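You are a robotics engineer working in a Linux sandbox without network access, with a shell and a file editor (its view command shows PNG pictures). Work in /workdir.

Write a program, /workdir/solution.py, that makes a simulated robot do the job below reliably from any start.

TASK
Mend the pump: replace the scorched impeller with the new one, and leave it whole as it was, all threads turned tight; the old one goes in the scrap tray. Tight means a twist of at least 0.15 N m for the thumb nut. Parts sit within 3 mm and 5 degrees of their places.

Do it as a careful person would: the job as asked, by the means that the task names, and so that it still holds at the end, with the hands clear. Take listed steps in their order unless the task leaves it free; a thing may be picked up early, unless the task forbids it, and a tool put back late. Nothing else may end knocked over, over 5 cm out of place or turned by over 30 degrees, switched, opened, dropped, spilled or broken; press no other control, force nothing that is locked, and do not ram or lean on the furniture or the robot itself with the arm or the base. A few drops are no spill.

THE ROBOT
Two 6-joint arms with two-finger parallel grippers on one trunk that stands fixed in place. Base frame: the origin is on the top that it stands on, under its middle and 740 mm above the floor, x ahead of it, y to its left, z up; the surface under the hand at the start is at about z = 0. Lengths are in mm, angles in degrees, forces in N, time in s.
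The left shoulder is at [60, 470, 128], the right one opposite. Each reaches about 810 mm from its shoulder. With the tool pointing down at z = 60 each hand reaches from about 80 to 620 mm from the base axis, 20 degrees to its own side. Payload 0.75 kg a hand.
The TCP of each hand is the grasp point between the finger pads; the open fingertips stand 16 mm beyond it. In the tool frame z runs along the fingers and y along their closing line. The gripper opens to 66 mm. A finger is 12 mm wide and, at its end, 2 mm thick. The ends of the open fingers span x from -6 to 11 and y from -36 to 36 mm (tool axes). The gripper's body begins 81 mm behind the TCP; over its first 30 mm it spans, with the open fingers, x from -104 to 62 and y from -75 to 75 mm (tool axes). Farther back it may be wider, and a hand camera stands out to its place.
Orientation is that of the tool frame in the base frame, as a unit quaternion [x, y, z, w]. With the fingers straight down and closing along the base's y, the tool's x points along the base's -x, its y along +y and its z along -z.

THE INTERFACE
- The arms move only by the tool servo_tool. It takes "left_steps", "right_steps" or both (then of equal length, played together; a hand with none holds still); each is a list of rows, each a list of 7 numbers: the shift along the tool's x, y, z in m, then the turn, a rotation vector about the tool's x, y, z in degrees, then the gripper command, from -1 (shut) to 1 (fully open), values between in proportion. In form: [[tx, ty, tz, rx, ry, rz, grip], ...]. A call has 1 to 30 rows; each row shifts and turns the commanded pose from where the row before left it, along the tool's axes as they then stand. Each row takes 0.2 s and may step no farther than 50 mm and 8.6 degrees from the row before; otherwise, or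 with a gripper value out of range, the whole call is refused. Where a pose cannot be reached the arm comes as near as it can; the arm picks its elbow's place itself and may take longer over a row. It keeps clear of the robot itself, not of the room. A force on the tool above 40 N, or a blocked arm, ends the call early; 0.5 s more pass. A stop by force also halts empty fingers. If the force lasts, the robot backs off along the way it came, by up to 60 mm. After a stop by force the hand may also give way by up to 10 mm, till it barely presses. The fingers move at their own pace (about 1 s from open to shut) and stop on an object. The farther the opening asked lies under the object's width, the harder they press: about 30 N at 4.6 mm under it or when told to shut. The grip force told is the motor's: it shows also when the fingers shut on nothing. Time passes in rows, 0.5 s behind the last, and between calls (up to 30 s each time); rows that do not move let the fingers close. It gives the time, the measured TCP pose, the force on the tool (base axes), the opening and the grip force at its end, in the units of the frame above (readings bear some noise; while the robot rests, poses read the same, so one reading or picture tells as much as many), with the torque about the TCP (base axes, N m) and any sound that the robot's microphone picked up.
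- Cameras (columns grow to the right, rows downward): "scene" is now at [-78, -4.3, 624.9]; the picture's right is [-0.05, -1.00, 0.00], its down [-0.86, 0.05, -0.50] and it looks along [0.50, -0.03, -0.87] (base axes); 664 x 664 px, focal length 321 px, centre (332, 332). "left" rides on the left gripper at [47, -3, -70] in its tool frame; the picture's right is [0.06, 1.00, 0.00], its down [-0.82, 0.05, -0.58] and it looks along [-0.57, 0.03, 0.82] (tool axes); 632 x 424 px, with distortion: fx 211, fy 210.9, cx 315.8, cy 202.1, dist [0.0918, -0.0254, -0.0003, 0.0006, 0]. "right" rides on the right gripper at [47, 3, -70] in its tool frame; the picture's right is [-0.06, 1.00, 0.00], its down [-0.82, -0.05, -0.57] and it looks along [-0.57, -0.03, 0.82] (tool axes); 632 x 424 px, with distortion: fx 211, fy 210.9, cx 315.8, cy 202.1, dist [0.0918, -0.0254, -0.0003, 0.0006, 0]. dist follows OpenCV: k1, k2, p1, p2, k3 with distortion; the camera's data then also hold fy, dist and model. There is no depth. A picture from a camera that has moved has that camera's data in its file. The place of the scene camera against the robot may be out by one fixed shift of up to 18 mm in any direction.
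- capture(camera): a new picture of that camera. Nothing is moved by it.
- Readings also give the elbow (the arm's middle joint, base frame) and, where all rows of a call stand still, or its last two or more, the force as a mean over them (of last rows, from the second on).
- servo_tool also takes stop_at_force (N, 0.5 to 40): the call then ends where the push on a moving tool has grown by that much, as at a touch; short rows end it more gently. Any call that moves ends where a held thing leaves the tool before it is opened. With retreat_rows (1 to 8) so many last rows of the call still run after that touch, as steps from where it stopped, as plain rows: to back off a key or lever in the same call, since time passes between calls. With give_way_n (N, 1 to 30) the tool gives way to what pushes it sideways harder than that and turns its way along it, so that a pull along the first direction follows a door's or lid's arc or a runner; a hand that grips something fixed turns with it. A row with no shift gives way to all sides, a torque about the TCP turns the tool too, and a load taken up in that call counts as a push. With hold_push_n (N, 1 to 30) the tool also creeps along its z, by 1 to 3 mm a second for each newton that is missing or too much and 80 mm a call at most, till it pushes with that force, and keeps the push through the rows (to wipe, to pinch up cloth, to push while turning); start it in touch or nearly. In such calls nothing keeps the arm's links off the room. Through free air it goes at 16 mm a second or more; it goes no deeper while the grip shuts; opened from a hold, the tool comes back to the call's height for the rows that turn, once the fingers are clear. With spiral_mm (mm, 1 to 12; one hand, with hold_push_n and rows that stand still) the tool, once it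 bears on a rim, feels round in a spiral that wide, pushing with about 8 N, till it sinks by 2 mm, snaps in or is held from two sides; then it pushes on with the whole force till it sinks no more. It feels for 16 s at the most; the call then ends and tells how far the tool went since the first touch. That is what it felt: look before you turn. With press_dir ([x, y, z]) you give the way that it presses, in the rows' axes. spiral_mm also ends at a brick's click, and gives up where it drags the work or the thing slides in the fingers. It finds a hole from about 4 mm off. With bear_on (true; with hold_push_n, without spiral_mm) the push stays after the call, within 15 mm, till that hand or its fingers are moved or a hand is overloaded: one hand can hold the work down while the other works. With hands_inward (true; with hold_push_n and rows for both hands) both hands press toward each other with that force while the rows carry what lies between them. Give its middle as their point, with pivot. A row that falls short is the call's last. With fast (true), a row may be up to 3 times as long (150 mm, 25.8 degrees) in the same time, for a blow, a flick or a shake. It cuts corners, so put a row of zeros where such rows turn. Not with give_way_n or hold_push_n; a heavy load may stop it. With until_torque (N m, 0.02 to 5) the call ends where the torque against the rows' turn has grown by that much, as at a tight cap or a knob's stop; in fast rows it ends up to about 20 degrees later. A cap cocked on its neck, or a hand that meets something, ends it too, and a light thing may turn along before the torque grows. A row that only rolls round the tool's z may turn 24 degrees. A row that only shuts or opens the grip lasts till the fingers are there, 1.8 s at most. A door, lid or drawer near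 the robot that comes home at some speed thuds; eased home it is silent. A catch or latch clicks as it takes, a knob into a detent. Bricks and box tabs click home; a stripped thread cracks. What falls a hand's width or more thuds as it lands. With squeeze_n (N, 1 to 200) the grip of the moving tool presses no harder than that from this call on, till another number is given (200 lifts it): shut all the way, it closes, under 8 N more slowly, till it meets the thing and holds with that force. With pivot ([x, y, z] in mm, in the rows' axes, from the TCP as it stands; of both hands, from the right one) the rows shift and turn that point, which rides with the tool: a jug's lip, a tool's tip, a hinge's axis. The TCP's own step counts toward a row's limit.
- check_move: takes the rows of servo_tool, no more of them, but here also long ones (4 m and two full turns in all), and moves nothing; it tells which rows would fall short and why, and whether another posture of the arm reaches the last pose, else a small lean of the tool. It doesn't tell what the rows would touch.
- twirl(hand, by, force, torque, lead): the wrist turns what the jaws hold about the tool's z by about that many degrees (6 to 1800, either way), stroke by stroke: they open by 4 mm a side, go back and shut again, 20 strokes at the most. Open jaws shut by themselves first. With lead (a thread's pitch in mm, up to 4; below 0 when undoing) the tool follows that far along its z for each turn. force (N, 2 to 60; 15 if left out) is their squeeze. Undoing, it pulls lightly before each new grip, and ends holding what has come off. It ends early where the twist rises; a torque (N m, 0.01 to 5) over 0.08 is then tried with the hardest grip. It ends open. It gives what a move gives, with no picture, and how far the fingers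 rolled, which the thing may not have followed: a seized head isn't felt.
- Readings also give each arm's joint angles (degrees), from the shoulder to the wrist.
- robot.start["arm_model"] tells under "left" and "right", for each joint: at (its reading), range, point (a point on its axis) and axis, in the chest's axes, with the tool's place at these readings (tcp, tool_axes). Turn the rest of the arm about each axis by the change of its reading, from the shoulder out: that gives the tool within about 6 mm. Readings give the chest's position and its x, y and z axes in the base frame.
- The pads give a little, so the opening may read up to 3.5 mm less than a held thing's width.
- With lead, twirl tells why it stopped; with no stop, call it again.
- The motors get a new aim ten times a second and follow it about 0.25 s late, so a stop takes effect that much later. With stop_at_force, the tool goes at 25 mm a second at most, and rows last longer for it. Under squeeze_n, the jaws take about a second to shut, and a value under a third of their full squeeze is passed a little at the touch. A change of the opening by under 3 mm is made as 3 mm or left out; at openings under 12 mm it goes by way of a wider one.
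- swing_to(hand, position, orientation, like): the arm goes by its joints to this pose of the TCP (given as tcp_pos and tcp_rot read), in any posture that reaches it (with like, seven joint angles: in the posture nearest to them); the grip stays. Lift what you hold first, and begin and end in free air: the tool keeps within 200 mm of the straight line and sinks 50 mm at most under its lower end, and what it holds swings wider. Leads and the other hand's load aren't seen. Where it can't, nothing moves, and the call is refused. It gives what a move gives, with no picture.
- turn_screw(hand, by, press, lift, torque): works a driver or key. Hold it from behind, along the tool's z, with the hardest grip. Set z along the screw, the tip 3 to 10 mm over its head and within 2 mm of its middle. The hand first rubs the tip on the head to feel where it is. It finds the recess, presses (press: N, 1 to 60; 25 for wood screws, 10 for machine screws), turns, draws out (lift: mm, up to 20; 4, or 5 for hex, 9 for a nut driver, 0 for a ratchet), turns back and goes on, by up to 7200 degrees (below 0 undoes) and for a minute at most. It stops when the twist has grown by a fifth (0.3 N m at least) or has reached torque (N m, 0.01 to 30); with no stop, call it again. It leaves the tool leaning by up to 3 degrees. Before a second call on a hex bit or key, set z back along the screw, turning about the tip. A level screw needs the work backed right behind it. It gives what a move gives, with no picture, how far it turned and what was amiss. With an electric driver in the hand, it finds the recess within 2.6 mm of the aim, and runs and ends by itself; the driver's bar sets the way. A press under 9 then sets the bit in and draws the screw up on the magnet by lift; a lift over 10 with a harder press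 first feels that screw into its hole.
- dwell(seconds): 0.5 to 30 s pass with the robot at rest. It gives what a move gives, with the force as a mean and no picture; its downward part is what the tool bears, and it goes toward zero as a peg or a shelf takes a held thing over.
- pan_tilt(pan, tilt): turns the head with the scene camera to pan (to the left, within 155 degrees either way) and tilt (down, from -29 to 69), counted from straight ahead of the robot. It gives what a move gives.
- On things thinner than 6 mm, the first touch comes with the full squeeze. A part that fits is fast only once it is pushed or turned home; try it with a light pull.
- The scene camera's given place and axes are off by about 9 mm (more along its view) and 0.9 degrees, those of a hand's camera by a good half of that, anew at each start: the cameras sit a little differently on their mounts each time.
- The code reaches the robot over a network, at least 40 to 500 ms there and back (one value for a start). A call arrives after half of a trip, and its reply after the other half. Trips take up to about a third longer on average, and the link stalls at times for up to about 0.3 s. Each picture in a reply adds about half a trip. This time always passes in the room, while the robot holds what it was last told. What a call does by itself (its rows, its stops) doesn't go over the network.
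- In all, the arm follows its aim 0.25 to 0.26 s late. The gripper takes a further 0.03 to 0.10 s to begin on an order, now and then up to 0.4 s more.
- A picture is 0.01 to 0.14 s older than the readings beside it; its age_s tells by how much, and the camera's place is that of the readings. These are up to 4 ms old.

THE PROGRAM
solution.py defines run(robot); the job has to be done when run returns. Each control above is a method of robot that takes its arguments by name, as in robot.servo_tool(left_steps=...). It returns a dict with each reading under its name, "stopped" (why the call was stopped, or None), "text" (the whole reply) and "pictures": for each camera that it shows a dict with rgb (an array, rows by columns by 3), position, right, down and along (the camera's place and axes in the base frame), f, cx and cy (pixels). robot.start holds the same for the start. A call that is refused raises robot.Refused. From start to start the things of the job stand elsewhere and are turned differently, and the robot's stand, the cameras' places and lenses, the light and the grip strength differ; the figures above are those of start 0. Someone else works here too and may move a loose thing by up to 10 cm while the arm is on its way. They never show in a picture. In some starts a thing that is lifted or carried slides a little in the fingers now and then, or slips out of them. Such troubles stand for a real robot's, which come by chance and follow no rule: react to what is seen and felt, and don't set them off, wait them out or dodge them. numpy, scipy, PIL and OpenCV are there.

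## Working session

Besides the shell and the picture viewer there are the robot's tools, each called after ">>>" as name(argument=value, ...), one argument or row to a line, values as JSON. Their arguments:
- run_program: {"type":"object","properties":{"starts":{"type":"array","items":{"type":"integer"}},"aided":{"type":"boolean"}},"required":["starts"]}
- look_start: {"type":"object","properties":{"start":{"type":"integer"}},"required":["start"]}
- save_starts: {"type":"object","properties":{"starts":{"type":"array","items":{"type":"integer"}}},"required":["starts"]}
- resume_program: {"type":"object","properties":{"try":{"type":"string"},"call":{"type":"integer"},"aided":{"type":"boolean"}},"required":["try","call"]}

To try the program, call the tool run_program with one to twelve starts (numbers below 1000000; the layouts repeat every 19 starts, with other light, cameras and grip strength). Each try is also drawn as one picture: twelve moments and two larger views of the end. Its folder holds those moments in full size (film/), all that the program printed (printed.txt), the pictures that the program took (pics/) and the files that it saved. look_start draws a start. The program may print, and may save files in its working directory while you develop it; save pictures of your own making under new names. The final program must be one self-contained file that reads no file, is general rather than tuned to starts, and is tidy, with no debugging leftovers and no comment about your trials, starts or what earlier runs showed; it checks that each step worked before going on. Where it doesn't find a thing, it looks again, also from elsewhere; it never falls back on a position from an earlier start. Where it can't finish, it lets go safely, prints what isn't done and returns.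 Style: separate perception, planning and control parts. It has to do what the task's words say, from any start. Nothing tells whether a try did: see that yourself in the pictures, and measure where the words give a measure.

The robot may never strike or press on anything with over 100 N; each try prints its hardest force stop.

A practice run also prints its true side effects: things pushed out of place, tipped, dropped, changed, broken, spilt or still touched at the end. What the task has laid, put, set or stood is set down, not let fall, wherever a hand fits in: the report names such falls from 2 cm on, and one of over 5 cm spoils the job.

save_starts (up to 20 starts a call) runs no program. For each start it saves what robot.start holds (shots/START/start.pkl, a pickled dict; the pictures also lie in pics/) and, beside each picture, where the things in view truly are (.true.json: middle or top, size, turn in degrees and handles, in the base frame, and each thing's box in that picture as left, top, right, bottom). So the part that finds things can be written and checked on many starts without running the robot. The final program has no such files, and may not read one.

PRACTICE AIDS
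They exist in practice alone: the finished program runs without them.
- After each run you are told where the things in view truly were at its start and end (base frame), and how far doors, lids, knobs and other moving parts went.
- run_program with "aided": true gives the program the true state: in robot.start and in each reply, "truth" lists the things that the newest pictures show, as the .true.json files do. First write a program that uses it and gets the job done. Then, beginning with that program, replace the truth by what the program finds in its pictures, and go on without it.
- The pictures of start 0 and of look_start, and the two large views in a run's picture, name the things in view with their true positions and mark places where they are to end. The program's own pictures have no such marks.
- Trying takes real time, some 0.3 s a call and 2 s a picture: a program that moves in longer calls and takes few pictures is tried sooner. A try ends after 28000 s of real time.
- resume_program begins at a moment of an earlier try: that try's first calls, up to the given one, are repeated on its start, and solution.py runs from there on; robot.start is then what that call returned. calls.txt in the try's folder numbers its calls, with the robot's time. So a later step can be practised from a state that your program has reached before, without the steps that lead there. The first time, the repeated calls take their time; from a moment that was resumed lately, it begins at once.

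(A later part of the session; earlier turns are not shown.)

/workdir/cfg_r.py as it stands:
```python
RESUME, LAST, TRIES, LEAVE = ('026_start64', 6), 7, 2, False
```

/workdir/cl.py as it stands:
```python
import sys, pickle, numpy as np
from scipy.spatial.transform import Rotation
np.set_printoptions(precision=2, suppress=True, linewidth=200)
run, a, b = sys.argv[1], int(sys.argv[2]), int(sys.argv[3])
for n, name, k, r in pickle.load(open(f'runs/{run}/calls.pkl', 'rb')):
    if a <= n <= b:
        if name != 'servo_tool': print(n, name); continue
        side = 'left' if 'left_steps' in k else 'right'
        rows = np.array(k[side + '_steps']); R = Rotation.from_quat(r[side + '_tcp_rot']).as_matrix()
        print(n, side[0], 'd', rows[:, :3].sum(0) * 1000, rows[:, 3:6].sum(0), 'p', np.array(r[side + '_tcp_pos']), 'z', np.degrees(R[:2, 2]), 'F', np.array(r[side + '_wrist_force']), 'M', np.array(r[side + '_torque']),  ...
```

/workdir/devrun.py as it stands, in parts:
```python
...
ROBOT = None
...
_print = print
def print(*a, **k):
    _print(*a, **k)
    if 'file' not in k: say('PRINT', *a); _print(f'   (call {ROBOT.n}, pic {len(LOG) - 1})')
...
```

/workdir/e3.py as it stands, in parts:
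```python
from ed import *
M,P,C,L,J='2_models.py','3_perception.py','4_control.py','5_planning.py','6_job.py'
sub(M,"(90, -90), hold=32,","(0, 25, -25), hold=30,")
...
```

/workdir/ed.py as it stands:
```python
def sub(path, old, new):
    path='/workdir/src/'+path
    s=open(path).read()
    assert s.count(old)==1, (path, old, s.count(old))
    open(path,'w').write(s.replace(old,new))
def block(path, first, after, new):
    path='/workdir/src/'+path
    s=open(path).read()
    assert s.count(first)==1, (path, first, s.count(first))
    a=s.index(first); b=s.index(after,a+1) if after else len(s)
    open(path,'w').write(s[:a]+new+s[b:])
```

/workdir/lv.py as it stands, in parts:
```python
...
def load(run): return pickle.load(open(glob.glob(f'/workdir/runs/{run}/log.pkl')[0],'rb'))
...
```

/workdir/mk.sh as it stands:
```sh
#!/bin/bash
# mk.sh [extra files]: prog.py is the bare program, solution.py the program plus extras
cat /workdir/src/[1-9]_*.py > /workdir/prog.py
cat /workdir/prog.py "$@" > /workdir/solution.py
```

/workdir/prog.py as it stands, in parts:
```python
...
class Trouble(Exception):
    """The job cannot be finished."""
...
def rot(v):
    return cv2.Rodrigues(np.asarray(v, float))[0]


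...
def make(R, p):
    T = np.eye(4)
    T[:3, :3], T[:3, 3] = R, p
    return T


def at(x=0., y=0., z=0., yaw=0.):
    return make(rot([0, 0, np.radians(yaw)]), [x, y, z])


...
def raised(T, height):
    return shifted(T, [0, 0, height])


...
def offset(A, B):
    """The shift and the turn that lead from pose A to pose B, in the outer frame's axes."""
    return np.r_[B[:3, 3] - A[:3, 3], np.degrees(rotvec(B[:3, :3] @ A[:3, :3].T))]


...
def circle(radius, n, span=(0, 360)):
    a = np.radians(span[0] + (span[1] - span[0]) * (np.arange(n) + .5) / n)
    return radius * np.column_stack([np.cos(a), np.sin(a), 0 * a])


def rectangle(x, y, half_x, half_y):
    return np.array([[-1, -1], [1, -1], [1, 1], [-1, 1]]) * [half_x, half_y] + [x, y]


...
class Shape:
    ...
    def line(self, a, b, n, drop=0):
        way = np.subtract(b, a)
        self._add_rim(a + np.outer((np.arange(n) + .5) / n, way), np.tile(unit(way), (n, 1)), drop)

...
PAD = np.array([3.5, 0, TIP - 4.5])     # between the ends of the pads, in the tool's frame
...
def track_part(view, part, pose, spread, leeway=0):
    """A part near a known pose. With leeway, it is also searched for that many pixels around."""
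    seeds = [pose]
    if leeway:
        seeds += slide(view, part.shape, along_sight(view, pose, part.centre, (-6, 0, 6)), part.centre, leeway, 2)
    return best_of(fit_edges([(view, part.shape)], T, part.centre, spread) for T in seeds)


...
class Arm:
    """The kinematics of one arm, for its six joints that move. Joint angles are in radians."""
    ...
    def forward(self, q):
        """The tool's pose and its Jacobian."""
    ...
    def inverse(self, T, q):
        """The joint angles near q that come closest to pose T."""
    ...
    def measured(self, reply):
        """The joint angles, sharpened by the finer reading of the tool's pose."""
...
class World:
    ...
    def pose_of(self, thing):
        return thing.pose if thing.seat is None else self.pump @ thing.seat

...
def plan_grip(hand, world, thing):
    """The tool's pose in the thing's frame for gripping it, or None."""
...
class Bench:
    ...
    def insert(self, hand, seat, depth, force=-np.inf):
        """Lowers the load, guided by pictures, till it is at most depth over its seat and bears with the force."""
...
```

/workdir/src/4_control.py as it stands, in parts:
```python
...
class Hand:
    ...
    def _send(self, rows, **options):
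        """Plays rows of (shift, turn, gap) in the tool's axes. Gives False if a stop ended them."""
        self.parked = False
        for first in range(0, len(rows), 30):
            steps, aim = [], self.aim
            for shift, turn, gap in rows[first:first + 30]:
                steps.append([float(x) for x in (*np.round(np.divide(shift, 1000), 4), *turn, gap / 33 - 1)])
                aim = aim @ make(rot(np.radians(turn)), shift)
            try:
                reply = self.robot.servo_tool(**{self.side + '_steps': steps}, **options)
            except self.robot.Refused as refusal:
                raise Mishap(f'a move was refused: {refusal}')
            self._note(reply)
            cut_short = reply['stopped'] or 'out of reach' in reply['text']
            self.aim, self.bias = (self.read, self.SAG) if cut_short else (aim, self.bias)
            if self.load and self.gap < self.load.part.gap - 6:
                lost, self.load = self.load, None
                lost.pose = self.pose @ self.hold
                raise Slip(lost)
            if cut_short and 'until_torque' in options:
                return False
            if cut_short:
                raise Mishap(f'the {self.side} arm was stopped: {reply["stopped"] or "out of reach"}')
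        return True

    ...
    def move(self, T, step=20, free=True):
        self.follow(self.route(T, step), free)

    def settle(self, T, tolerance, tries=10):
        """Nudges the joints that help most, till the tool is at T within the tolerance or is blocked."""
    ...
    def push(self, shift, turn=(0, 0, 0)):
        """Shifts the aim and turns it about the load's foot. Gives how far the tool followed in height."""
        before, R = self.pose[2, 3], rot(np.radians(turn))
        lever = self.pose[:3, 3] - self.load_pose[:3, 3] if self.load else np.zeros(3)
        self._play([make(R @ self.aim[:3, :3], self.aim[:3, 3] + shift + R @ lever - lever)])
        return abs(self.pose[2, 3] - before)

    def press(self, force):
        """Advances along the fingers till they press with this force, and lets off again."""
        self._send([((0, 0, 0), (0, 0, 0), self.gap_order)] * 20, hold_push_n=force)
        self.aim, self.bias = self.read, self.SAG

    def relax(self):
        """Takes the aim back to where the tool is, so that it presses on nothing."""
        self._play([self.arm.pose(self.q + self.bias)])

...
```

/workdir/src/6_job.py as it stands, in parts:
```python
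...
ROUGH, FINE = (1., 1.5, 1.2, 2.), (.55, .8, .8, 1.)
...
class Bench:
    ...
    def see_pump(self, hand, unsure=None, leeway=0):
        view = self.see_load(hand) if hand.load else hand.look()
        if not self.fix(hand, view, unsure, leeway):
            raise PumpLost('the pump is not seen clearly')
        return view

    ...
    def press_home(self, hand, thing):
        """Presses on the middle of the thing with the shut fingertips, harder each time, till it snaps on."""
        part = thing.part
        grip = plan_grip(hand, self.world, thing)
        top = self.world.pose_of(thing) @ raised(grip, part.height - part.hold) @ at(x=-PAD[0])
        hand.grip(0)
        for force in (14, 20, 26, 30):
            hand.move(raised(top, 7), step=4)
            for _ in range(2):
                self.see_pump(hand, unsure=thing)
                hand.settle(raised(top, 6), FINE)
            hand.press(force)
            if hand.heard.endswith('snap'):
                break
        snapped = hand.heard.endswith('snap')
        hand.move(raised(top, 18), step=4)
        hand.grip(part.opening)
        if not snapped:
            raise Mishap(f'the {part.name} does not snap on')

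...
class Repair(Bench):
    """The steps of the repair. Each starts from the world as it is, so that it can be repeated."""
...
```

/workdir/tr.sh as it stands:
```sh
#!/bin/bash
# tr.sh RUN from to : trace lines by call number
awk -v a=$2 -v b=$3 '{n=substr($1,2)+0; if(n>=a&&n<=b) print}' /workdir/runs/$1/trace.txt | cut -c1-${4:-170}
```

```bash
cd /workdir; ./tr.sh 027_start64 338 480 170 | grep -v "^\S* \S* \S*     " | awk '/INSERT/{skip=1} /LEAVE_ON/{skip=0} !skip'; python cl.py 027_start64 345 388
```

```text
[338 t613 p11]   push [-0.34  0.01 -3.  ] [-0. -0. -0.] l tip [274.44  16.41 102.39] F[ 3.2 -4.1  1.1] gap 42.8
[339 t613 p12]   load [  0.67   0.05 101.76] tilt 0.7 err [-0.1  0.1  0.3]
[340 t614 p12]   push [-0.33 -0.02 -3.  ] [ 0.02 -0.   -0.  ] l tip [273.68  16.9   99.71] F[ 3.1 -4.  -0.1] gap 42.8
[341 t614 p13]   load [ 0.08  0.25 98.75] tilt 0.6 err [-0.6  0.3  0.2]
[342 t616 p13]   push [-0.04 -0.13 -3.  ] [ 0.03 -0.   -0.  ] l tip [273.16  16.78  97.37] F[ 1.7 -3.9  1. ] gap 42.8
[343 t616 p14]   load [-0.1   0.29 96.61] tilt 0.8 err [0.2 0.4 0.1]
[344 t617 p14]   push [ 0.   -0.27 -3.  ] [ 0.06 -0.   -0.  ] l tip [273.65  16.39  96.79] F[ 1.9 -1.4  0.1] gap 42.8
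[345 t617 p15]   load [ 0.07 -0.12 96.5 ] tilt 1.0 err [-0.6  0.  -0. ]
[346 t618 p15]   push [ 0.  0. -3.] [ 0.13 -0.   -0.  ] l tip [273.71  16.33  95.25] F[ 2.  -1.8  1.2] gap 42.8
[347 t618 p16]   load [ 0.06 -0.19 94.79] tilt 1.0 err [-0.6 -0.   0.3]
[348 t620 p16]   push [ 0.  0. -3.] [ 0.15 -0.   -0.  ] l tip [273.48  16.14  93.71] F[ 1.4 -0.7  1.7] gap 42.8
[349 t620 p17]   load [-0.09 -0.21 92.87] tilt 1.1 err [-0.8 -0.  -0.6]
[349 t620 p17] LEAVE_ON_PUMP
[351 t622 p17]   roll 1 (0, 52) True twist -0.01 l tip [273.38  16.11  93.44] F[ 0.  -0.4 -0.1] gap 51.8
[352 t626 p17]   follow 16 l tip [272.55  16.26 139.82] F[-0.1  0.3 -1.3] gap 51.8 err [-0.79  0.18 -1.12] j [  64.   28.   64.    4.   85. -115.]
[352 t626 p17] PRESS_HOME
[353 t628 p17]   roll 1 (0, 0) True twist 0.0 l tip [273.29  15.76 144.03] F[ 0.8 -0.6 -0.8] gap 0.0
[354 t630 p17]   follow 8 l tip [271.59  16.64 114.83] F[ 1.3 -1.4  1.3] gap 0.0 err [1.09 0.2  1.53] j [  64.   29.   68.    2.   81. -114.]
[359 t634 p18]   settle 4 [ 0.13  0.24  0.15 -0.21  0.24 -0.11] [-1.   4.2 -0.7]
[360 t634 p19]   settle 0 [-0.32  0.12  0.31 -0.2   0.02 -0.14] [-1.   4.2 -0.7]
[361 t640 p19]   press 14 l tip [271.61  13.31 107.42] F[-1.   3.  16.2] gap 0.0 
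[362 t641 p19]   follow 2 l tip [271.74  15.99 107.43] F[-2.   3.4  5.9] gap 0.0 err [ 1.27 -0.58 -5.87] j [  64.   29.   68.    3.   81. -115.]
[373 t651 p20]   settle 10 [-0.18 -0.09  0.32 -0.9   0.21 -0.08] [ 1.2 -3.   1. ]
[384 t661 p21]   settle 10 [ 0.2  -0.06  0.59 -0.37  0.2  -0.03] [0.4 0.1 1.5]
[385 t666 p21] REPLY None ['heard: snap']
[385 t666 p21]   press 20 l tip [271.57  14.27 105.8 ] F[-2.6  6.7 21.9] gap 0.0 heard: snap
[386 t668 p21]   follow 5 l tip [270.51  16.09 105.79] F[-0.5  2.7  1.7] gap 0.0 err [  0.21  -0.76 -18.52] j [  64.   30.   67.    3.   82. -114.]
[387 t669 p21]   roll 1 (0, 52) True twist -0.01 l tip [268.88  17.37 102.2 ] F[-1.7  4.1 -1.1] gap 52.4
[388 t669 p22] FITTED p housing [368.0, 181.0, 39.0] y-58.0 t0;  impeller [277.0, 18.0, 98.0] y-88.0 t0; thumb nut [424.0, 53.0, 18.0] y130.0 t0; thumb nut [256.0, 216.0,
[388 t669 p22] PRINT fitted [[277.0, 18.0, 98.0]]
[388 t669 p22] ENGAGE
[388 t669 p22] REST
[389 t671 p22]   roll 1 (0, 52) True twist -0.02 l tip [268.66  16.99 103.35] F[-1.2  4.4 -1.6] gap 52.4
[390 t673 p22]   follow 7 l tip [271.2   16.89 118.66] F[ 1.4 -2.2  1.1] gap 52.4 err [ -2.45  -0.14 -19.65] j [  64.   31.   64.    3.   86. -114.]
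[391 t673 p23] CLOSE_IN
[392 t675 p23]   follow 2 l tip [272.78  17.3  100.32] F[ 2.4 -4.8  1.7] gap 52.4 err [ -1.     0.45 -11.98] j [  64.   30.   67.    2.   81. -114.]
[397 t680 p23]   settle 5 [-0.31  0.76 -0.38 -0.02 -0.37  0.31] [ 2.5 -4.6  0.3]
[399 t682 p24]   follow 6 l tip [273.97  16.4   92.59] F[ 0.2 -0.7  1.5] gap 52.4 err [-0.02 -0.07  1.79] j [  64.   30.   70.    2.   78. -115.]
[401 t684 p24]   settle 2 [ 0.08  0.19  0.7  -0.11 -0.16 -0.11] [-1.3  1.3  1.2]
[404 t687 p25]   roll 1 (0, 0) True twist -0.02 l tip [272.91  16.45  91.64] F[ 0.  -2.4  5.1] gap 42.1
[404 t687 p25] DRAW_OFF
[405 t688 p25]   push [-0.  -0.   2.5] [0 0 0] l tip [272.94  16.54  91.74] F[0.3 1.8 3. ] gap 41.9
[406 t689 p25]   push [-0.01 -0.03  2.5 ] [0 0 0] l tip [272.84  16.53  91.84] F[ 0.1 -1.4 -6.7] gap 41.9
[407 t690 p25]   push [ 0.03 -0.03  2.5 ] [0 0 0] l tip [272.81  16.65  91.84] F[  0.8  -2.7 -11.9] gap 41.9
[408 t691 p25]   push [ 0.04 -0.07  2.5 ] [0 0 0] l tip [272.09  18.3   92.13] F[ -0.5   1.4 -16.1] gap 41.9
[409 t692 p25] REPLY None ['heard: pop']
[409 t692 p25]   push [ 0.32 -0.68 20.  ] [0 0 0] l tip [273.22  15.91 113.3 ] F[-0.8  1.6 -1.5] gap 41.9
[410 t693 p25]   push [-0.16  0.31  4.  ] [0 0 0] l tip [273.2   16.07 116.93] F[-0.5  2.6 -2.2] gap 41.9
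[411 t694 p25]   push [-0.15  0.26  4.  ] [0 0 0] l tip [272.59  16.52 120.31] F[-0.1  1.1 -1.5] gap 41.9
[412 t695 p25]   push [0.08 0.1  4.  ] [0 0 0] l tip [273.1   15.97 124.5 ] F[-1.3  1.7 -2.4] gap 41.9
[413 t696 p25]   push [-0.12  0.31  4.  ] [0 0 0] l tip [273.33  15.34 129.61] F[ 0.   1.4 -2.2] gap 41.9
[414 t697 p25]   push [-0.2   0.55  4.  ] [0 0 0] l tip [272.91  16.07 131.74] F[-0.5  1.4 -2.1] gap 41.9
[445 t719 p40] LEAVE_ON_PUMP
[447 t722 p40]   roll 1 (0, 52) True twist -0.02 l tip [272.52  17.28  96.45] F[-0.9  1.  -0.2] gap 51.8
[448 t726 p40]   follow 16 l tip [271.49  17.16 144.25] F[ 0.2  0.5 -1.4] gap 51.8 err [-0.99 -0.1   0.3 ] j [  64.   28.   63.    3.   88. -117.]
[448 t726 p40] PRESS_HOME
[449 t728 p40]   roll 1 (0, 0) True twist 0.0 l tip [271.71  16.79 145.66] F[-0.2  0.1 -1.1] gap 0.0
[450 t730 p40]   follow 9 l tip [270.35  15.85 117.14] F[0.1 0.4 1.1] gap 0.0 err [-0.08 -0.59  3.84] j [  64.   28.   69.    3.   81. -114.]
[455 t734 p41]   settle 4 [ 0.32 -0.15  0.21  0.05 -0.04  0.01] [-0.7  1.1  0.6]
[456 t734 p42]   settle 0 [ 0.43 -0.16  0.38  0.07 -0.12 -0.01] [-0.7  1.1  0.6]
[457 t740 p42]   press 14 l tip [271.61  14.96 107.39] F[-1.   2.8 15.5] gap 0.0 
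[458 t741 p42]   follow 2 l tip [271.26  15.34 107.47] F[ 0.6 -0.2  6.8] gap 0.0 err [ 0.83 -1.16 -5.83] j [  64.   28.   70.    3.   80. -114.]
[469 t751 p43]   settle 10 [ 0.28 -0.08 -0.97  0.22 -0.26 -0.01] [-1.4  3.3 -1.1]
[471 t752 p44]   settle 1 [ 0.24 -0.07 -0.62  0.24 -0.14 -0.07] [ 0.9 -2.3 -0.4]
[472 t757 p44]   press 20 l tip [271.3   14.46 107.2 ] F[-2.4  9.7 20.5] gap 0.0 
[473 t758 p44]   follow 2 l tip [271.28  14.62 107.08] F[-2.4  4.7 11.8] gap 0.0 err [ 0.82 -1.9  -6.22] j [  64.   29.   69.    3.   80. -114.]
[474 t758 p45]   settle 0 [ 0.49 -1.84 -4.92 -0.03 -0.02 -0.13] [-2.4  4.7 11.8]
[475 t758 p46]   settle 0 [ 0.46 -1.86 -4.97 -0.02 -0.01 -0.12] [-2.4  4.7 11.8]
[476 t764 p46] REPLY None ['heard: snap']
[476 t764 p46]   press 26 l tip [270.98  14.71 106.64] F[-3.1  8.4 26.5] gap 0.0 heard: snap
[477 t766 p46]   follow 5 l tip [268.11  16.65 109.33] F[-1.9  4.  -1.6] gap 0.0 err [ -2.21   0.01 -14.97] j [  65.   28.   70.    3.   81. -114.]
[478 t768 p46]   roll 1 (0, 52) True twist 0.0 l tip [268.12  16.   113.03] F[-1.8  1.4  0.3] gap 51.5
[479 t768 p47] PRINT fitted again [[275.0, 21.0, 98.0]]
[479 t768 p47] PRINT DONE 767.5 199
345 capture
346 l d [ 0.1 -0.2  3. ] [0.13 0.   0.  ] p [272.   14.1 110.8] z [-1.78 -3.81] F [ 2.  -1.8  1.2] M [0.08 0.05 0.01] 42.8 
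347 capture
348 l d [ 0.1 -0.2  3. ] [0.15 0.   0.  ] p [271.9  13.9 109.1] z [-1.66 -3.81] F [ 1.4 -0.7  1.7] M [0.09 0.06 0.02] 42.8 
349 capture
350 l d [ 1.5  0.9 -3.6] [-0.56  0.07 -0.28] p [271.9  13.9 108.9] z [-1.66 -3.92] F [ 0.5 -1.   1.5] M [0.12 0.08 0.  ] 42.8 
351 l d [0. 0. 0.] [0. 0. 0.] p [271.8  13.8 108.9] z [-1.77 -4.04] F [ 0.  -0.4 -0.1] M [-0.04 -0.03 -0.01] 51.8 
352 l d [ -1.8   5.7 -58.1] [-1.28  0.44  0.07] p [271.   14.  155.3] z [-1.89 -4.15] F [-0.1  0.3 -1.3] M [-0.09 -0.04 -0.04] 51.8 
353 l d [0. 0. 0.] [0. 0. 0.] p [271.7  13.5 159.5] z [-1.65 -4.26] F [ 0.8 -0.6 -0.8] M [-0.04  0.01  0.  ] 0.0 
354 l d [-2.6 -4.1 49.4] [ 3.67 -0.52 -0.38] p [269.8  14.1 130.3] z [-1.1  -3.11] F [ 1.3 -1.4  1.3] M [ 0.08  0.04 -0.01] 0.0 
355 capture
356 l d [ 0.   0.5 -2.3] [-0.42 -0.5   0.4 ] p [269.3  13.9 129. ] z [-1.44 -3.  ] F [-1.6  2.6  0.5] M [-0.11 -0.06  0.  ] 0.0 
357 l d [-0.5  0.   0.7] [ 0.04 -0.19  0.06] p [267.7  13.5 128.4] z [-1.9  -3.01] F [-0.4  0.8 -0.1] M [-0.03  0.03  0.02] 0.0 
358 l d [1.1 0.  0.4] [0.04 0.3  0.13] p [267.7  13.4 127.5] z [-1.91 -3.  ] F [-1.2  2.6  0.4] M [-0.04  0.    0.01] 0.0 
359 l d [ 0.   0.3 -6.9] [-0.71  0.4  -0.25] p [268.3  14.  127.7] z [-1.8  -2.89] F [-1.   4.2 -0.7] M [-0.09  0.   -0.01] 0.0 
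360 capture
361 l d [0. 0. 0.] [0. 0. 0.] p [269.6  11.1 122.5] z [-0.96 -4.48] F [-1.   3.  16.2] M [0.2  0.07 0.01] 0.0 
362 l d [ 1.1 -2.7 -4.2] [ 2.13 -0.78 -0.11] p [269.9  13.3 122.5] z [-1.68 -2.66] F [-2.   3.4  5.9] M [-0.1  -0.14 -0.01] 0.0 
363 capture
364 l d [ -3.8  -0.2 -14.1] [-1.67  0.29 -0.01] p [269.9  13.3 122.7] z [-1.68 -2.54] F [ 2.7 -6.   4.2] M [ 0.02 -0.09 -0.05] 0.0 
365 l d [-0.7 -0.2 -2.4] [-0.11 -0.11  0.14] p [268.9  13.8 122.8] z [-2.02 -2.55] F [ 3.8 -6.4  4.8] M [ 0.09 -0.05 -0.01] 0.0 
366 l d [ 0.   0.7 -2.2] [-0.49  0.13 -0.02] p [268.9  13.9 122.9] z [-2.02 -2.55] F [ 2.7 -4.6  3.4] M [ 0.   -0.05 -0.02] 0.0 
367 l d [-0.3  0.1 -2.2] [-0.25  0.05  0.  ] p [267.7  14.  123. ] z [-2.36 -2.67] F [ 2.4 -4.4  1.4] M [ 0.   -0.02 -0.02] 0.0 
368 l d [ 1.2  0.3 -2.2] [-0.36  0.45  0.03] p [267.7  14.  123. ] z [-2.25 -2.9 ] F [ 2.6 -3.7  0.4] M [0.06 0.06 0.02] 0.0 
369 l d [ 0.3  0.2 -2.2] [-0.32  0.28  0.04] p [268.   14.2 123.2] z [-2.13 -2.78] F [ 2.4 -2.9  0.1] M [0.02 0.07 0.01] 0.0 
370 l d [ 0.2  0.3 -2. ] [-0.26  0.17  0.01] p [268.7  13.7 126.9] z [-1.55 -3.58] F [ 2.4 -4.9  0.3] M [ 0.11  0.07 -0.01] 0.0 
371 l d [-0.2 -0.7  7.2] [ 0.67 -0.38  0.12] p [268.9  14.5 126.3] z [-1.55 -3.46] F [ 0.7 -1.5  0.5] M [-0.1  -0.03  0.03] 0.0 
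372 l d [-0.4  1.3 -2.5] [-0.28 -0.13  0.03] p [267.8  15.4 127. ] z [-1.79 -3.12] F [-0.4  2.5 -0.8] M [-0.07 -0.05  0.04] 0.0 
373 l d [0.6 0.2 1.9] [-0.14  0.22 -0.32] p [268.3  13.7 127.7] z [-1.66 -3.69] F [ 1.2 -3.   1. ] M [ 0.07  0.   -0.01] 0.0 
374 capture
375 l d [-0.3 -0.4 -0.3] [ 0.08 -0.11 -0.16] p [268.1  13.6 127.7] z [-1.66 -3.69] F [ 0.7 -0.3 -0.3] M [ 0.02 -0.02 -0.02] 0.0 
376 l d [ 0.6 -0.2  0. ] [0.08 0.18 0.13] p [269.4  14.  127.4] z [-1.31 -3.57] F [-0.3  0.4 -0.4] M [-0.01  0.03  0.  ] 0.0 
377 l d [-1.4 -0.2  0.1] [ 0.07 -0.4   0.12] p [269.1  13.9 127.5] z [-1.31 -3.57] F [ 1.7 -2.   0.1] M [ 0.   -0.06 -0.01] 0.0 
378 l d [-0.4  0.  -0.1] [ 0.01 -0.07 -0.16] p [267.3  13.6 127.8] z [-1.88 -3.7 ] F [ 1.1 -1.3 -1. ] M [-0.07 -0.05  0.01] 0.0 
379 l d [ 1.6  0.5 -0.1] [-0.17  0.46  0.08] p [267.9  12.7 127.7] z [-1.77 -3.92] F [ 2.4 -3.1  0.4] M [ 0.13  0.07 -0.01] 0.0 
380 l d [-0.1 -1.5  0.1] [ 0.42 -0.05  0.02] p [268.7  14.5 126.8] z [-1.55 -3.46] F [ 0.9 -0.6  1.1] M [-0.08 -0.05  0.04] 0.0 
381 l d [-0.1  1.6  4.6] [ 0.96 -0.73 -0.06] p [267.7  15.5 130.2] z [-1.9 -2.9] F [-3.   5.6 -1.8] M [-0.05 -0.03  0.01] 0.0 
382 l d [0.7 0.2 2.9] [-0.15  0.2   0.01] p [268.7  12.9 130. ] z [-1.55 -3.46] F [ 0.7 -0.3  1.5] M [0.12 0.04 0.  ] 0.0 
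383 l d [-0.7 -1.3  1. ] [ 0.57 -0.24  0.01] p [267.8  14.9 128.8] z [-1.9 -2.9] F [-1.2  2.3  0.5] M [-0.1   0.    0.02] 0.0 
384 l d [0.7 1.4 0.5] [-0.39  0.16 -0.01] p [268.6  13.7 128.5] z [-1.78 -3.12] F [0.4 0.1 1.5] M [ 0.07  0.02 -0.02] 0.0 
385 l d [0. 0. 0.] [0. 0. 0.] p [269.4  12.  121.4] z [-0.95 -4.6 ] F [-2.6  6.7 21.9] M [0.26 0.1  0.03] 0.0 ['heard: snap']
386 l d [ -2.1   0.3 -16.6] [ 2.17 -0.53  0.08] p [268.6  13.  121.4] z [-2.04 -1.63] F [-0.5  2.7  1.7] M [-0.08 -0.06  0.03] 0.0 
387 l d [0. 0. 0.] [0. 0. 0.] p [267.1  14.  117.8] z [-2.51 -0.73] F [-1.7  4.1 -1.1] M [-0.03 -0.04 -0.01] 52.4 
388 capture
```

```bash
cd /workdir; cat > e1.py <<'E'
from ed import *
block('4_control.py', '''    def press(self, force):''', '''    def relax(self):''', '''    def press(self, force):
        """Advances along the fingers till they press with this force, and backs off again."""
        rows = [((0, 0, way), (0, 0, 0), self.gap_order) for way in [2] * 26 + [-3] * 4]
        self._send(rows, stop_at_force=force, retreat_rows=4)

''')
sub('4_control.py', "if cut_short and 'until_torque' in options:", "if cut_short and options:")
sub('4_control.py', "Gives False if a stop ended them.", "Gives False if a stop in the options ended them.")
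sub('6_job.py', "for force in (14, 20, 26, 30):", "for force in (16, 24, 32):")
E
python e1.py; ./mk.sh devrun.py cfg_r.py xp.py
```

```text
(no output)
```

>>> resume_program(
  try="026_start64",
  call=303,
  aided=true,
)

```text
start 64: the program ran to its end; ended at 697 s after 104 calls; force stops 0; side effects: none; picture: runs/028_start64/film.png
truly, at the start (base frame, mm): pump housing middle [273.0, 20.0, 113.0], turned -90.0 degrees; new impeller middle [240.0, 134.0, 20.0], turned -135.0 degrees; thumb nut middle [327.0, 20.0, 118.0], turned -90.0 degrees; thumb nut middle [259.0, 64.0, 118.0], turned -90.0 degrees; thumb nut middle [259.0, -23.0, 118.0], turned -90.0 degrees; pump scrap top [281.0, -195.0, 15.0], turned -90.0 degrees; scrap tray middle [281.0, -195.0, 25.0], turned -90.0 degrees; pump motor middle [280.0, 20.0, 67.0], turned -90.0 degrees; pump job board middle [341.0, 20.0, 17.0], turned -90.0 degrees; pump leaflet middle [613.0, -257.0, 133.0], turned -90.0 degrees
truly, at the end (base frame, mm): pump housing middle [368.0, 181.0, 39.0], turned -58.0 degrees; new impeller middle [277.0, 18.0, 99.0], turned -89.0 degrees; thumb nut middle [424.0, 53.0, 18.0], turned 130.0 degrees; thumb nut middle [256.0, 216.0, 18.0], turned -162.0 degrees; thumb nut middle [282.0, 275.0, 18.0], turned -166.0 degrees; scorched impeller middle [283.0, -193.0, 24.0], turned -91.0 degrees; pump scrap top [281.0, -195.0, 15.0], turned -90.0 degrees; pump motor middle [277.0, 18.0, 67.0], turned -90.0 degrees; pump job board middle [341.0, 20.0, 17.0], turned -90.0 degrees; scrap tray middle [281.0, -195.0, 25.0], turned -90.0 degrees; pump leaflet middle [613.0, -257.0, 133.0], turned -90.0 degrees
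6 fit the new impeller call 303 | the new impeller does not snap on; trying again
   (call 402, pic 23)
GIVING UP the left arm was stopped: out of reach
   (call 407, pic 23)
```

```bash
cd /workdir; ./tr.sh 028_start64 338 580 170 | grep -v "^\S* \S* \S*     " | awk '/INSERT/{skip=1} /LEAVE_ON/{skip=0} !skip' | cut -c1-150
```

```text
[338 t612 p12]   push [-0.39 -0.14 -1.  ] [-0. -0. -0.] l tip [274.32  17.01 103.29] F[ 0.7 -1.1  1.9] gap 42.8
[339 t612 p13]   load [  0.63   0.36 102.99] tilt 0.5 err [-0.   0.3 -0.5]
[340 t614 p13]   push [-0.32 -0.18 -3.  ] [-0. -0. -0.] l tip [273.69  16.71 100.42] F[ 1.3 -2.4  2.5] gap 42.8
[341 t614 p14]   load [ 0.03  0.2  99.3 ] tilt 0.6 err [-0.6  0.1 -0.2]
[342 t615 p14]   push [-0.02 -0.1  -3.  ] [-0. -0. -0.] l tip [274.14  16.49  98.56] F[ 1.7 -1.6  2.3] gap 42.8
[343 t615 p15]   load [ 0.17 -0.07 97.62] tilt 0.8 err [-0.4 -0.1  0.1]
[344 t616 p15]   push [ 0.  0. -3.] [-0.   -0.06 -0.  ] l tip [273.65  16.37  96.63] F[ 0.2 -1.   2.1] gap 42.8
[345 t616 p16]   load [ 0.05 -0.11 95.83] tilt 0.9 err [-0.5 -0.1  0.3]
[346 t618 p16]   push [ 0.  0. -3.] [-0.   -0.11 -0.  ] l tip [273.88  16.16  93.36] F[ 0.7 -0.8  1.3] gap 42.8
[347 t618 p17]   load [-0.02 -0.15 92.35] tilt 0.8 err [-0.6 -0.2 -0.2]
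[347 t618 p17] LEAVE_ON_PUMP
[349 t620 p17]   roll 1 (0, 52) True twist -0.01 l tip [273.19  16.35  93.66] F[-1.9  2.6 -1.2] gap 51.8
[350 t624 p17]   follow 16 l tip [273.45  15.67 137.56] F[-0.3  0.1 -2. ] gap 51.8 err [ 0.3  -0.77 -3.6 ] j [  64.   30.   62.    4.   88. -115.]
[350 t624 p17] PRESS_HOME
[351 t626 p17]   roll 1 (0, 0) True twist -0.01 l tip [273.94  16.22 140.09] F[-1.   1.2 -2.1] gap 0.0
[352 t628 p17]   follow 7 l tip [271.6   15.62 111.57] F[ 2.3 -4.8  0.3] gap 0.0 err [ 1.2  -0.99 -1.73] j [  64.   29.   67.    2.   82. -114.]
[358 t633 p18]   settle 5 [-0.05 -0.35  0.09  0.07  0.31  0.06] [ 1.8 -2.2  0.2]
[359 t633 p19]   settle 0 [ 0.09 -0.5  -0.14  0.1   0.28  0.06] [ 1.8 -2.2  0.2]
[360 t638 p19] REPLY None ['a touch in row 12; it went on from row 27']
[360 t638 p19]   press 16 l tip [269.03  19.12 119.24] F[-0.6  4.2 -1.1] gap 0.0 
[361 t640 p19]   follow 2 l tip [269.84  22.02 151.93] F[-1.4  3.3 -0.9] gap 0.0 err [-0.4   5.18 38.63] j [  64.   28.   61.    3.   90. -115.]
[372 t649 p20]   settle 10 [-3.48  6.96  5.43  1.47  1.12 -0.11] [-1.4  2.5  0.7]
[379 t656 p21]   settle 6 [-0.27  0.09  0.72 -0.2   0.29 -0.09] [-0.8  1.2 -3.5]
[380 t662 p21] REPLY None ['a touch in row 22; it went on from row 27']
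[380 t662 p21]   press 24 l tip [270.96  14.84 113.71] F[-1.3  2.5 -1.2] gap 0.0 
[381 t663 p21]   follow 1 l tip [269.95  19.31 139.58] F[-1.8  3.  -2.2] gap 0.0 err [-0.58  3.   26.27] j [  64.   27.   66.    2.   85. -114.]
[392 t673 p22]   settle 10 [-0.49  0.78 -0.31 -0.76 -0.23 -0.08] [ 0.2  0.4 -0.2]
[399 t679 p23]   settle 6 [-0.12  0.28  0.23  0.2   0.38  0.03] [-1.2  1.3 -2. ]
[400 t686 p23] REPLY None ['a touch in row 25; it went on from row 27']
[400 t686 p23]   press 32 l tip [270.72  15.5  113.45] F[-1.6  2.  -2.1] gap 0.0 
[401 t688 p23]   follow 3 l tip [270.83  17.21 155.05] F[-2.3  3.6 -2.2] gap 0.0 err [ 0.17  1.09 30.74] j [  64.   27.   63.    2.   87. -114.]
[402 t689 p23]   roll 1 (0, 52) True twist -0.04 l tip [271.25  16.57 158.34] F[-0.3  0.2 -0.6] gap 52.2
[402 t689 p23] PRINT the new impeller does not snap on; trying again
[402 t689 p23] RECOVER
[404 t691 p23]   roll 1 (0, 62.2) True twist -0.01 l tip [272.92  13.94 186.74] F[-0.5  0.6 -1.4] gap 62.3
[405 t695 p23]   follow 12 l tip [280.67  -0.96 261.51] F[-1.9  1.9 -2.3] gap 62.3 err [  7.51 -14.44  29.73] j [  64.   42.   15.    2.  116. -113.]
[405 t695 p23] ENGAGE
[405 t695 p23] REST
[406 t696 p23]   roll 1 (0, 52) True twist 0.0 l tip [280.21  -1.04 261.52] F[-1.2  2.  -0.4] gap 52.2
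[407 t697 p23] PRINT GIVING UP the left arm was stopped: out of reach
[407 t697 p23] Traceback (most recent call last):
```

```bash
cd /workdir; cat replay.py; cat > t30.py <<'E'
import pickle, sys, glob, numpy as np
sys.path.insert(0, '.')
from prog import *
np.set_printoptions(precision=2, suppress=True, linewidth=200)
start = pickle.load(open(glob.glob('shots/*/start.pkl')[0], 'rb'))
for run in ['026_start55', '026_start56', '026_start57', '026_start60', '026_start62', '026_start63', '026_start64', '026_start65', '026_start66']:
    calls = pickle.load(open(f'runs/{run}/calls.pkl', 'rb'))
    for side in ('left', 'right'):
        arm = Arm(start, side); prev = None; X = []; Y = []
        aim = None
        for n, name, k, r in calls:
            if name != 'servo_tool' or side + '_steps' not in k: continue
            q = arm.measured(r); T, J = arm.forward(q)
            if aim is None or r['stopped']: aim = T; prev = None; continue
            for row in k[side + '_steps']: aim = aim @ make(rot(np.radians(row[3:6])), np.array(row[:3]) * 1000)
            qa = arm.inverse(aim, q)
            tau = J.T @ np.r_[np.array(r[side + '_wrist_force']) / 1000, r[side + '_torque']]
            if prev is not None and len(k[side + '_steps']) <= 2: X.append(qa - q - prev[0]); Y.append(tau - prev[1])
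            prev = qa - q, tau
        X, Y = np.array(X), np.array(Y)
        if len(X) > 50:
            K = (X * Y).sum(0) / (X * X).sum(0)
            print(run, side, len(X), K, 'corr', [round(np.corrcoef(X[:, i], Y[:, i])[0, 1], 2) for i in range(6)])
E
python t30.py
```

```text
"""Replays the pictures of housing insertions through see_pump, compares with the truth."""
import sys,glob,pickle,lv,numpy as np
import prog
from prog import *
np.set_printoptions(precision=1,suppress=True,linewidth=190)
CONST={k:v for k,v in vars(prog).items() if isinstance(v,Part)}
def thaw(v,memo):
    if isinstance(v,list): return [thaw(x,memo) for x in v]
    if isinstance(v,tuple) and v and isinstance(v[0],str):
        if v[0]=='@robot': return None
        if v[0]=='@const': return CONST[v[1]]
        if v[0]=='@ref': return memo[v[1]]
        if v[0]=='@obj':
            o=memo[v[2]]=object.__new__(getattr(prog,v[1]));o.__dict__.update({k:thaw(x,memo) for k,x in v[3].items()});return o
    return v
def state(run,step): return thaw(pickle.load(open(f'runs/{run}/cp{step}.pkl','rb'))[1],{})
if __name__=='__main__':
  for d in sorted(glob.glob('runs/'+sys.argv[1])):
    run=d[5:]
    if not glob.glob(d+'/cp8.pkl'): continue
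    L=lv.load(run);b=state(run,7);h=b.worker;w=b.world
    idx=[i for i,l in enumerate(L) if 'fit_housing>insert' in l['where']]
    h.load=w.housing;w.housing.pose=None;E=[]
    for k,i in enumerate(idx):
        l=L[i];h.q=l['q'];h.read=h.arm.pose(h.q);h.gap=l['gap']
        if k==0: h.correct(l['pose']);h.hold=l['hold']
        def look(l=l):
            v=View(lv.pic(l));v.pose=h.pose@h.mount;v.hide_fingers(h.pose,h.gap);return v
        h.look=look
        b.see_pump(h,leeway=40 if k==0 else 0)
        t={x['name']:x for x in l['truth']};m=t.get('pump motor');hs=t['pump housing']
        if m is None: continue
        M=at(*m['centre'][:2],0,m['yaw']+90)
        true=apply(inv(M),hs['centre'])+[.7,0,0]
        est=apply(inv(w.pump)@h.load_pose,[-6.2,0,28.1])
        if est[2]-28.1>118 and est[2]-28.1<135: E.append(est-true)
    E=np.array(E);print(run,len(E),'mean',E.mean(0),'max',abs(E).max(0),flush=True)
026_start55 left 396 [-26.47 -47.13 -78.84  -2.94   1.56 -10.19] corr [np.float64(-0.08), np.float64(-0.31), np.float64(-0.44), np.float64(-0.05), np.float64(0.01), np.float64(-0.79)]
026_start56 left 606 [ -44.5  -114.99 -140.23   -5.77  -36.35   -9.7 ] corr [np.float64(-0.14), np.float64(-0.6), np.float64(-0.61), np.float64(-0.08), np.float64(-0.34), np.float64(-0.73)]
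026_start57 left 362 [ -32.47  -56.78 -118.84   -5.02    6.58   -9.18] corr [np.float64(-0.09), np.float64(-0.34), np.float64(-0.55), np.float64(-0.06), np.float64(0.05), np.float64(-0.82)]
026_start60 right 433 [-16.89 -41.77 -98.4   -2.79 -16.47  -7.71] corr [np.float64(-0.09), np.float64(-0.34), np.float64(-0.57), np.float64(-0.05), np.float64(-0.2), np.float64(-0.72)]
026_start62 left 464 [ -55.05 -152.77 -148.83  -14.45  -50.91   -3.78] corr [np.float64(-0.15), np.float64(-0.71), np.float64(-0.61), np.float64(-0.18), np.float64(-0.52), np.float64(-0.21)]
026_start63 right 424 [ -19.82  -45.12 -113.71   -2.75  -14.73   -7.68] corr [np.float64(-0.08), np.float64(-0.3), np.float64(-0.52), np.float64(-0.03), np.float64(-0.15), np.float64(-0.75)]
026_start64 left 466 [ -61.95 -183.04 -161.55  -13.89  -43.44  -10.42] corr [np.float64(-0.17), np.float64(-0.77), np.float64(-0.76), np.float64(-0.17), np.float64(-0.58), np.float64(-0.56)]
026_start65 left 375 [-38.9  -41.4  -99.01  -1.25  -4.76  -7.86] corr [np.float64(-0.13), np.float64(-0.26), np.float64(-0.49), np.float64(-0.02), np.float64(-0.05), np.float64(-0.72)]
026_start66 left 874 [ -43.08 -144.21 -136.22  -11.07  -62.39   -8.45] corr [np.float64(-0.1), np.float64(-0.7), np.float64(-0.57), np.float64(-0.12), np.float64(-0.6), np.float64(-0.65)]
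```

```bash
cd /workdir; cat > t30.py <<'E'
import pickle, sys, glob, numpy as np
sys.path.insert(0, '.')
from prog import *
import matplotlib
np.set_printoptions(precision=2, suppress=True, linewidth=200)
E
python -c "import matplotlib; print(matplotlib.__version__)"; cat > t30.py <<'E'
import pickle, sys, glob, numpy as np
sys.path.insert(0, '.')
from prog import *
np.set_printoptions(precision=2, suppress=True, linewidth=200)
start = pickle.load(open(glob.glob('shots/*/start.pkl')[0], 'rb'))
img = np.full((2 * 330, 3 * 400, 3), 255, np.uint8)
cols = [(255,0,0),(0,160,0),(0,0,255),(0,160,160),(160,0,160),(100,100,100)]
for c, run in enumerate(['026_start56', '026_start62', '026_start64', '026_start66', '026_start60', '026_start63']):
    calls = pickle.load(open(f'runs/{run}/calls.pkl', 'rb'))
    for side in ('left', 'right'):
        arm = Arm(start, side); X = []; Y = []
        aim = None
        for n, name, k, r in calls:
            if name != 'servo_tool' or side + '_steps' not in k: continue
            q = arm.measured(r); T, J = arm.forward(q)
            if aim is None or r['stopped']: aim = T; continue
            for row in k[side + '_steps']: aim = aim @ make(rot(np.radians(row[3:6])), np.array(row[:3]) * 1000)
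            qa = arm.inverse(aim, q)
            tau = J.T @ np.r_[np.array(r[side + '_wrist_force']) / 1000, r[side + '_torque']]
            if 330 < n < 720 and T[2, 3] < 125 and T[2, 3] > 95: X.append(np.degrees(qa - q)); Y.append(-tau)
        for x, y in zip(X, Y):
            for i in range(6):
                sx, sy = (1.5, 5, 3, 1.5, 3, 1.5)[i], (5, 14, 10, 2, 3, .5)[i]
                u, v = int(400 * (i % 3) + 200 + x[i] / sx * 190), int(330 * (i // 3) + 165 - y[i] / sy * 155)
                cv2.circle(img, (u, v), 1, cols[c], -1)
for i in range(6):
    cv2.rectangle(img, (400 * (i % 3) + 10, 330 * (i // 3) + 10), (400 * (i % 3) + 390, 330 * (i // 3) + 320), (0, 0, 0))
    cv2.line(img, (400 * (i % 3) + 200, 330 * (i // 3) + 10), (400 * (i % 3) + 200, 330 * (i // 3) + 320), (200, 200, 200)); cv2.line(img, (400 * (i % 3) + 10, 330 * (i // 3) + 165), (400 * (i % 3) + 390, 330 * (i // 3) + 165), (200, 200, 200))
cv2.imwrite('v/a.png', img)
E
python t30.py
```

```text
Traceback (most recent call last):
  File "<string>", line 1, in <module>
    import matplotlib; print(matplotlib.__version__)
    ^^^^^^^^^^^^^^^^^
ModuleNotFoundError: No module named 'matplotlib'
```

View /workdir/v/a.png

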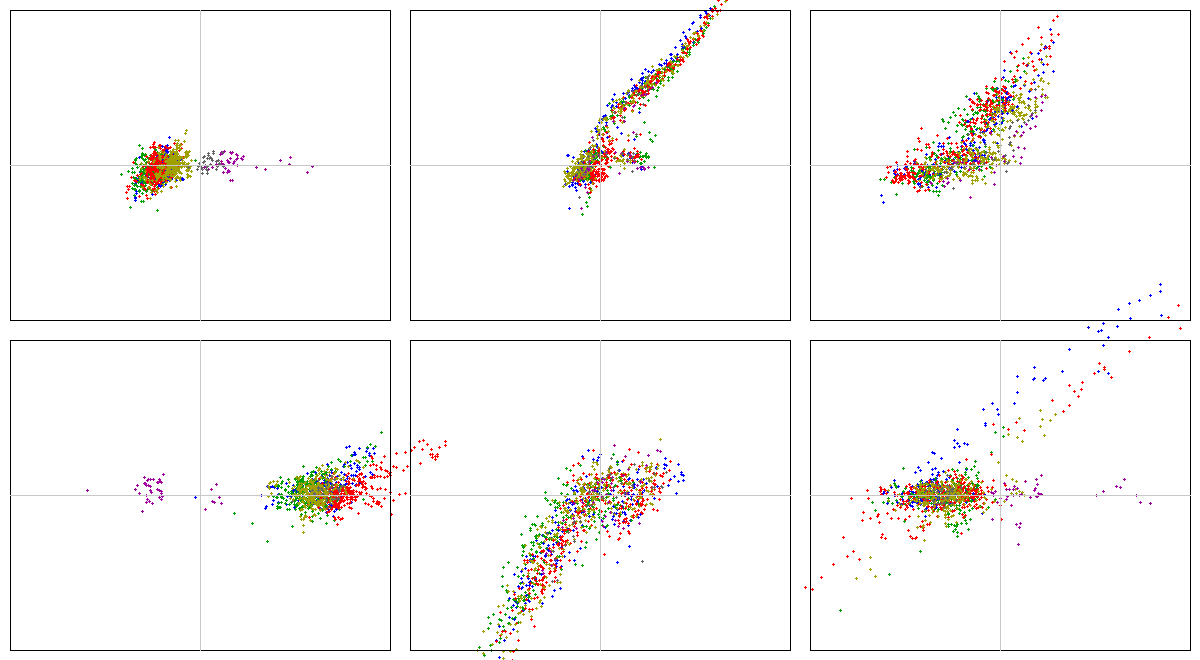

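```bash
cd /workdir; cat > xq.py <<'E'
def press_home(self, hand, thing):
    part = thing.part
    grip = plan_grip(hand, self.world, thing)
    top = self.world.pose_of(thing) @ raised(grip, part.height - part.hold) @ at(x=-PAD[0])
    hand.grip(0)
    hand.move(raised(top, 7), step=4)
    for _ in range(2):
        self.see_pump(hand, unsure=thing)
        hand.settle(raised(top, 5), FINE)
    for i in range(16):
        hand.push([0, 0, -3])
        view = self.see_pump(hand, unsure=thing)
        fit = track_part(view, part, self.world.pose_of(thing), (2, 3, 3, 3))
        t = [t for t in ROBOT.truth if 'new' in t['name']][0]
        _print(i, 'F', hand.force, 'tool', offset(top, hand.pose), 'imp', offset(self.world.pose_of(thing), fit.pose), round(fit.share, 2), t['centre'], t['tilt'], hand.heard)
        if hand.force[2] > 33: break
    raise Trouble('end')
Repair.press_home = press_home
E
./mk.sh devrun.py cfg_r.py xq.py
```

```text
(no output)
```

>>> resume_program(
  try="026_start64",
  call=303,
  aided=true,
)

```text
start 64: the program ran to its end; ended at 650 s after 79 calls; force stops 0; side effects: pump impeller is still touched; picture: runs/029_start64/film.png
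truly, at the start (base frame, mm): pump housing middle [273.0, 20.0, 113.0], turned -90.0 degrees; new impeller middle [240.0, 134.0, 20.0], turned -135.0 degrees; thumb nut middle [327.0, 20.0, 118.0], turned -90.0 degrees; thumb nut middle [259.0, 64.0, 118.0], turned -90.0 degrees; thumb nut middle [259.0, -23.0, 118.0], turned -90.0 degrees; pump scrap top [281.0, -195.0, 15.0], turned -90.0 degrees; scrap tray middle [281.0, -195.0, 25.0], turned -90.0 degrees; pump motor middle [280.0, 20.0, 67.0], turned -90.0 degrees; pump job board middle [341.0, 20.0, 17.0], turned -90.0 degrees; pump leaflet middle [613.0, -257.0, 133.0], turned -90.0 degrees
truly, at the end (base frame, mm): pump housing middle [368.0, 181.0, 39.0], turned -58.0 degrees; new impeller middle [277.0, 17.0, 98.0], turned -89.0 degrees; thumb nut middle [424.0, 53.0, 18.0], turned 130.0 degrees; thumb nut middle [256.0, 216.0, 18.0], turned -162.0 degrees; thumb nut middle [282.0, 275.0, 18.0], turned -166.0 degrees; scorched impeller middle [283.0, -193.0, 24.0], turned -91.0 degrees; pump scrap top [281.0, -195.0, 15.0], turned -90.0 degrees; pump motor middle [278.0, 17.0, 67.0], turned -90.0 degrees; pump job board middle [341.0, 20.0, 17.0], turned -90.0 degrees; scrap tray middle [281.0, -195.0, 25.0], turned -90.0 degrees; pump leaflet middle [613.0, -257.0, 133.0], turned -90.0 degrees
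6 fit the new impeller call 303 | 0 F [ 0.6 -0.7 -0.2] tool [ 0.42 -1.27  4.65 -0.68 -0.34  0.  ] imp [-0.28 -0.11  0.81 -0.36  1.15  0.09] 0.85 [277.0, 18.0, 99.0] 0 
1 F [ 0.6 -1.5  0.9] tool [ 0.7  -1.89  4.62 -0.87 -0.36 -0.01] imp [-0.3  -0.12  0.84 -0.12  1.42  0.08] 0.78 [277.0, 18.0, 99.0] 0 
2 F [ 1.3 -3.1  1.8] tool [ 0.92 -2.23  2.42 -1.12 -0.53  0.1 ] imp [-0.26 -0.05  0.74 -0.05  1.04  0.25] 0.88 [277.0, 18.0, 99.0] 0 
3 F [ 1.2 -0.9  9.2] tool [ 0.93 -2.51  1.18 -1.2  -0.5  -0.  ] imp [-0.26 -0.18  0.53  0.14  0.87  0.02] 0.89 [277.0, 18.0, 99.0] 0 
4 F [-0.1  0.3 10.4] tool [ 0.94 -2.51  1.13 -1.31 -0.53 -0.04] imp [-0.2  -0.19  0.76  0.05  1.44 -0.01] 0.85 [277.0, 18.0, 99.0] 0 
5 F [ 0.2  1.1 13. ] tool [ 0.85 -2.45  1.04 -1.57 -0.71 -0.02] imp [-0.22 -0.17  0.53 -0.04  0.66  0.01] 0.89 [277.0, 18.0, 99.0] 0 
6 F [-0.7  2.9 14. ] tool [ 0.86 -2.41  1.07 -1.81 -0.8   0.01] imp [-0.17 -0.13  0.54  0.2   0.71  0.11] 0.94 [277.0, 18.0, 99.0] 0 
7 F [-1.4  2.9 15.6] tool [ 0.84 -2.37  0.99 -2.05 -0.91 -0.01] imp [-0.14 -0.11  0.48  0.29  0.52  0.12] 0.89 [277.0, 18.0, 99.0] 1 
8 F [-1.2  3.4 16.6] tool [ 0.82 -2.39  0.97 -2.21 -1.03  0.02] imp [-0.21 -0.13  0.52  0.5   0.93  0.64] 0.89 [277.0, 18.0, 99.0] 1 
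9 F [-0.9  4.  18.5] tool [ 0.83 -2.4   0.78 -2.63 -1.13 -0.01] imp [-0.08  0.18  0.47  1.98  0.71  0.75] 0.87 [277.0, 18.0, 99.0] 2 
10 F [-2.8  6.7 20.1] tool [ 0.81 -2.44  0.76 -2.76 -1.24 -0.  ] imp [-0.08  0.24  0.51  2.15  0.73  0.7 ] 0.86 [277.0, 18.0, 99.0] 3 
11 F [-2.6  6.9 24.1] tool [ 0.77 -2.38  0.72 -3.14 -1.37 -0.01] imp [-0.07  0.23  0.66  2.34  0.74  0.9 ] 0.87 [277.0, 18.0, 99.0] 3 
12 F [-3.5 10.5 26.4] tool [ 0.73 -1.98  0.07 -3.19 -1.4  -0.03] imp [-0.25  0.04 -0.35  0.04  1.17  1.17] 0.89 [277.0, 18.0, 98.0] 1 heard: snap
13 F [-5.6 10.8 29.1] tool [ 0.67 -2.02  0.01 -3.37 -1.46 -0.17] imp [-0.34 -0.06 -0.31 -0.06  1.48  1.26] 0.9 [277.0, 18.0, 98.0] 1 
14 F [-5.5 13.2 31.3] tool [ 0.65 -2.03  0.01 -3.49 -1.55 -0.21] imp [-0.25 -0.02 -0.31  0.23  0.83  1.34] 0.92 [277.0, 17.0, 98.0] 1 
15 F [-7.3 14.6 34. ] tool [ 0.66 -2.03  0.01 -3.67 -1.62 -0.26] imp [-0.26 -0.06 -0.28  0.12  0.95  1.39] 0.85 [277.0, 17.0, 98.0] 1 
GIVING UP end
   (call 382, pic 30)
```

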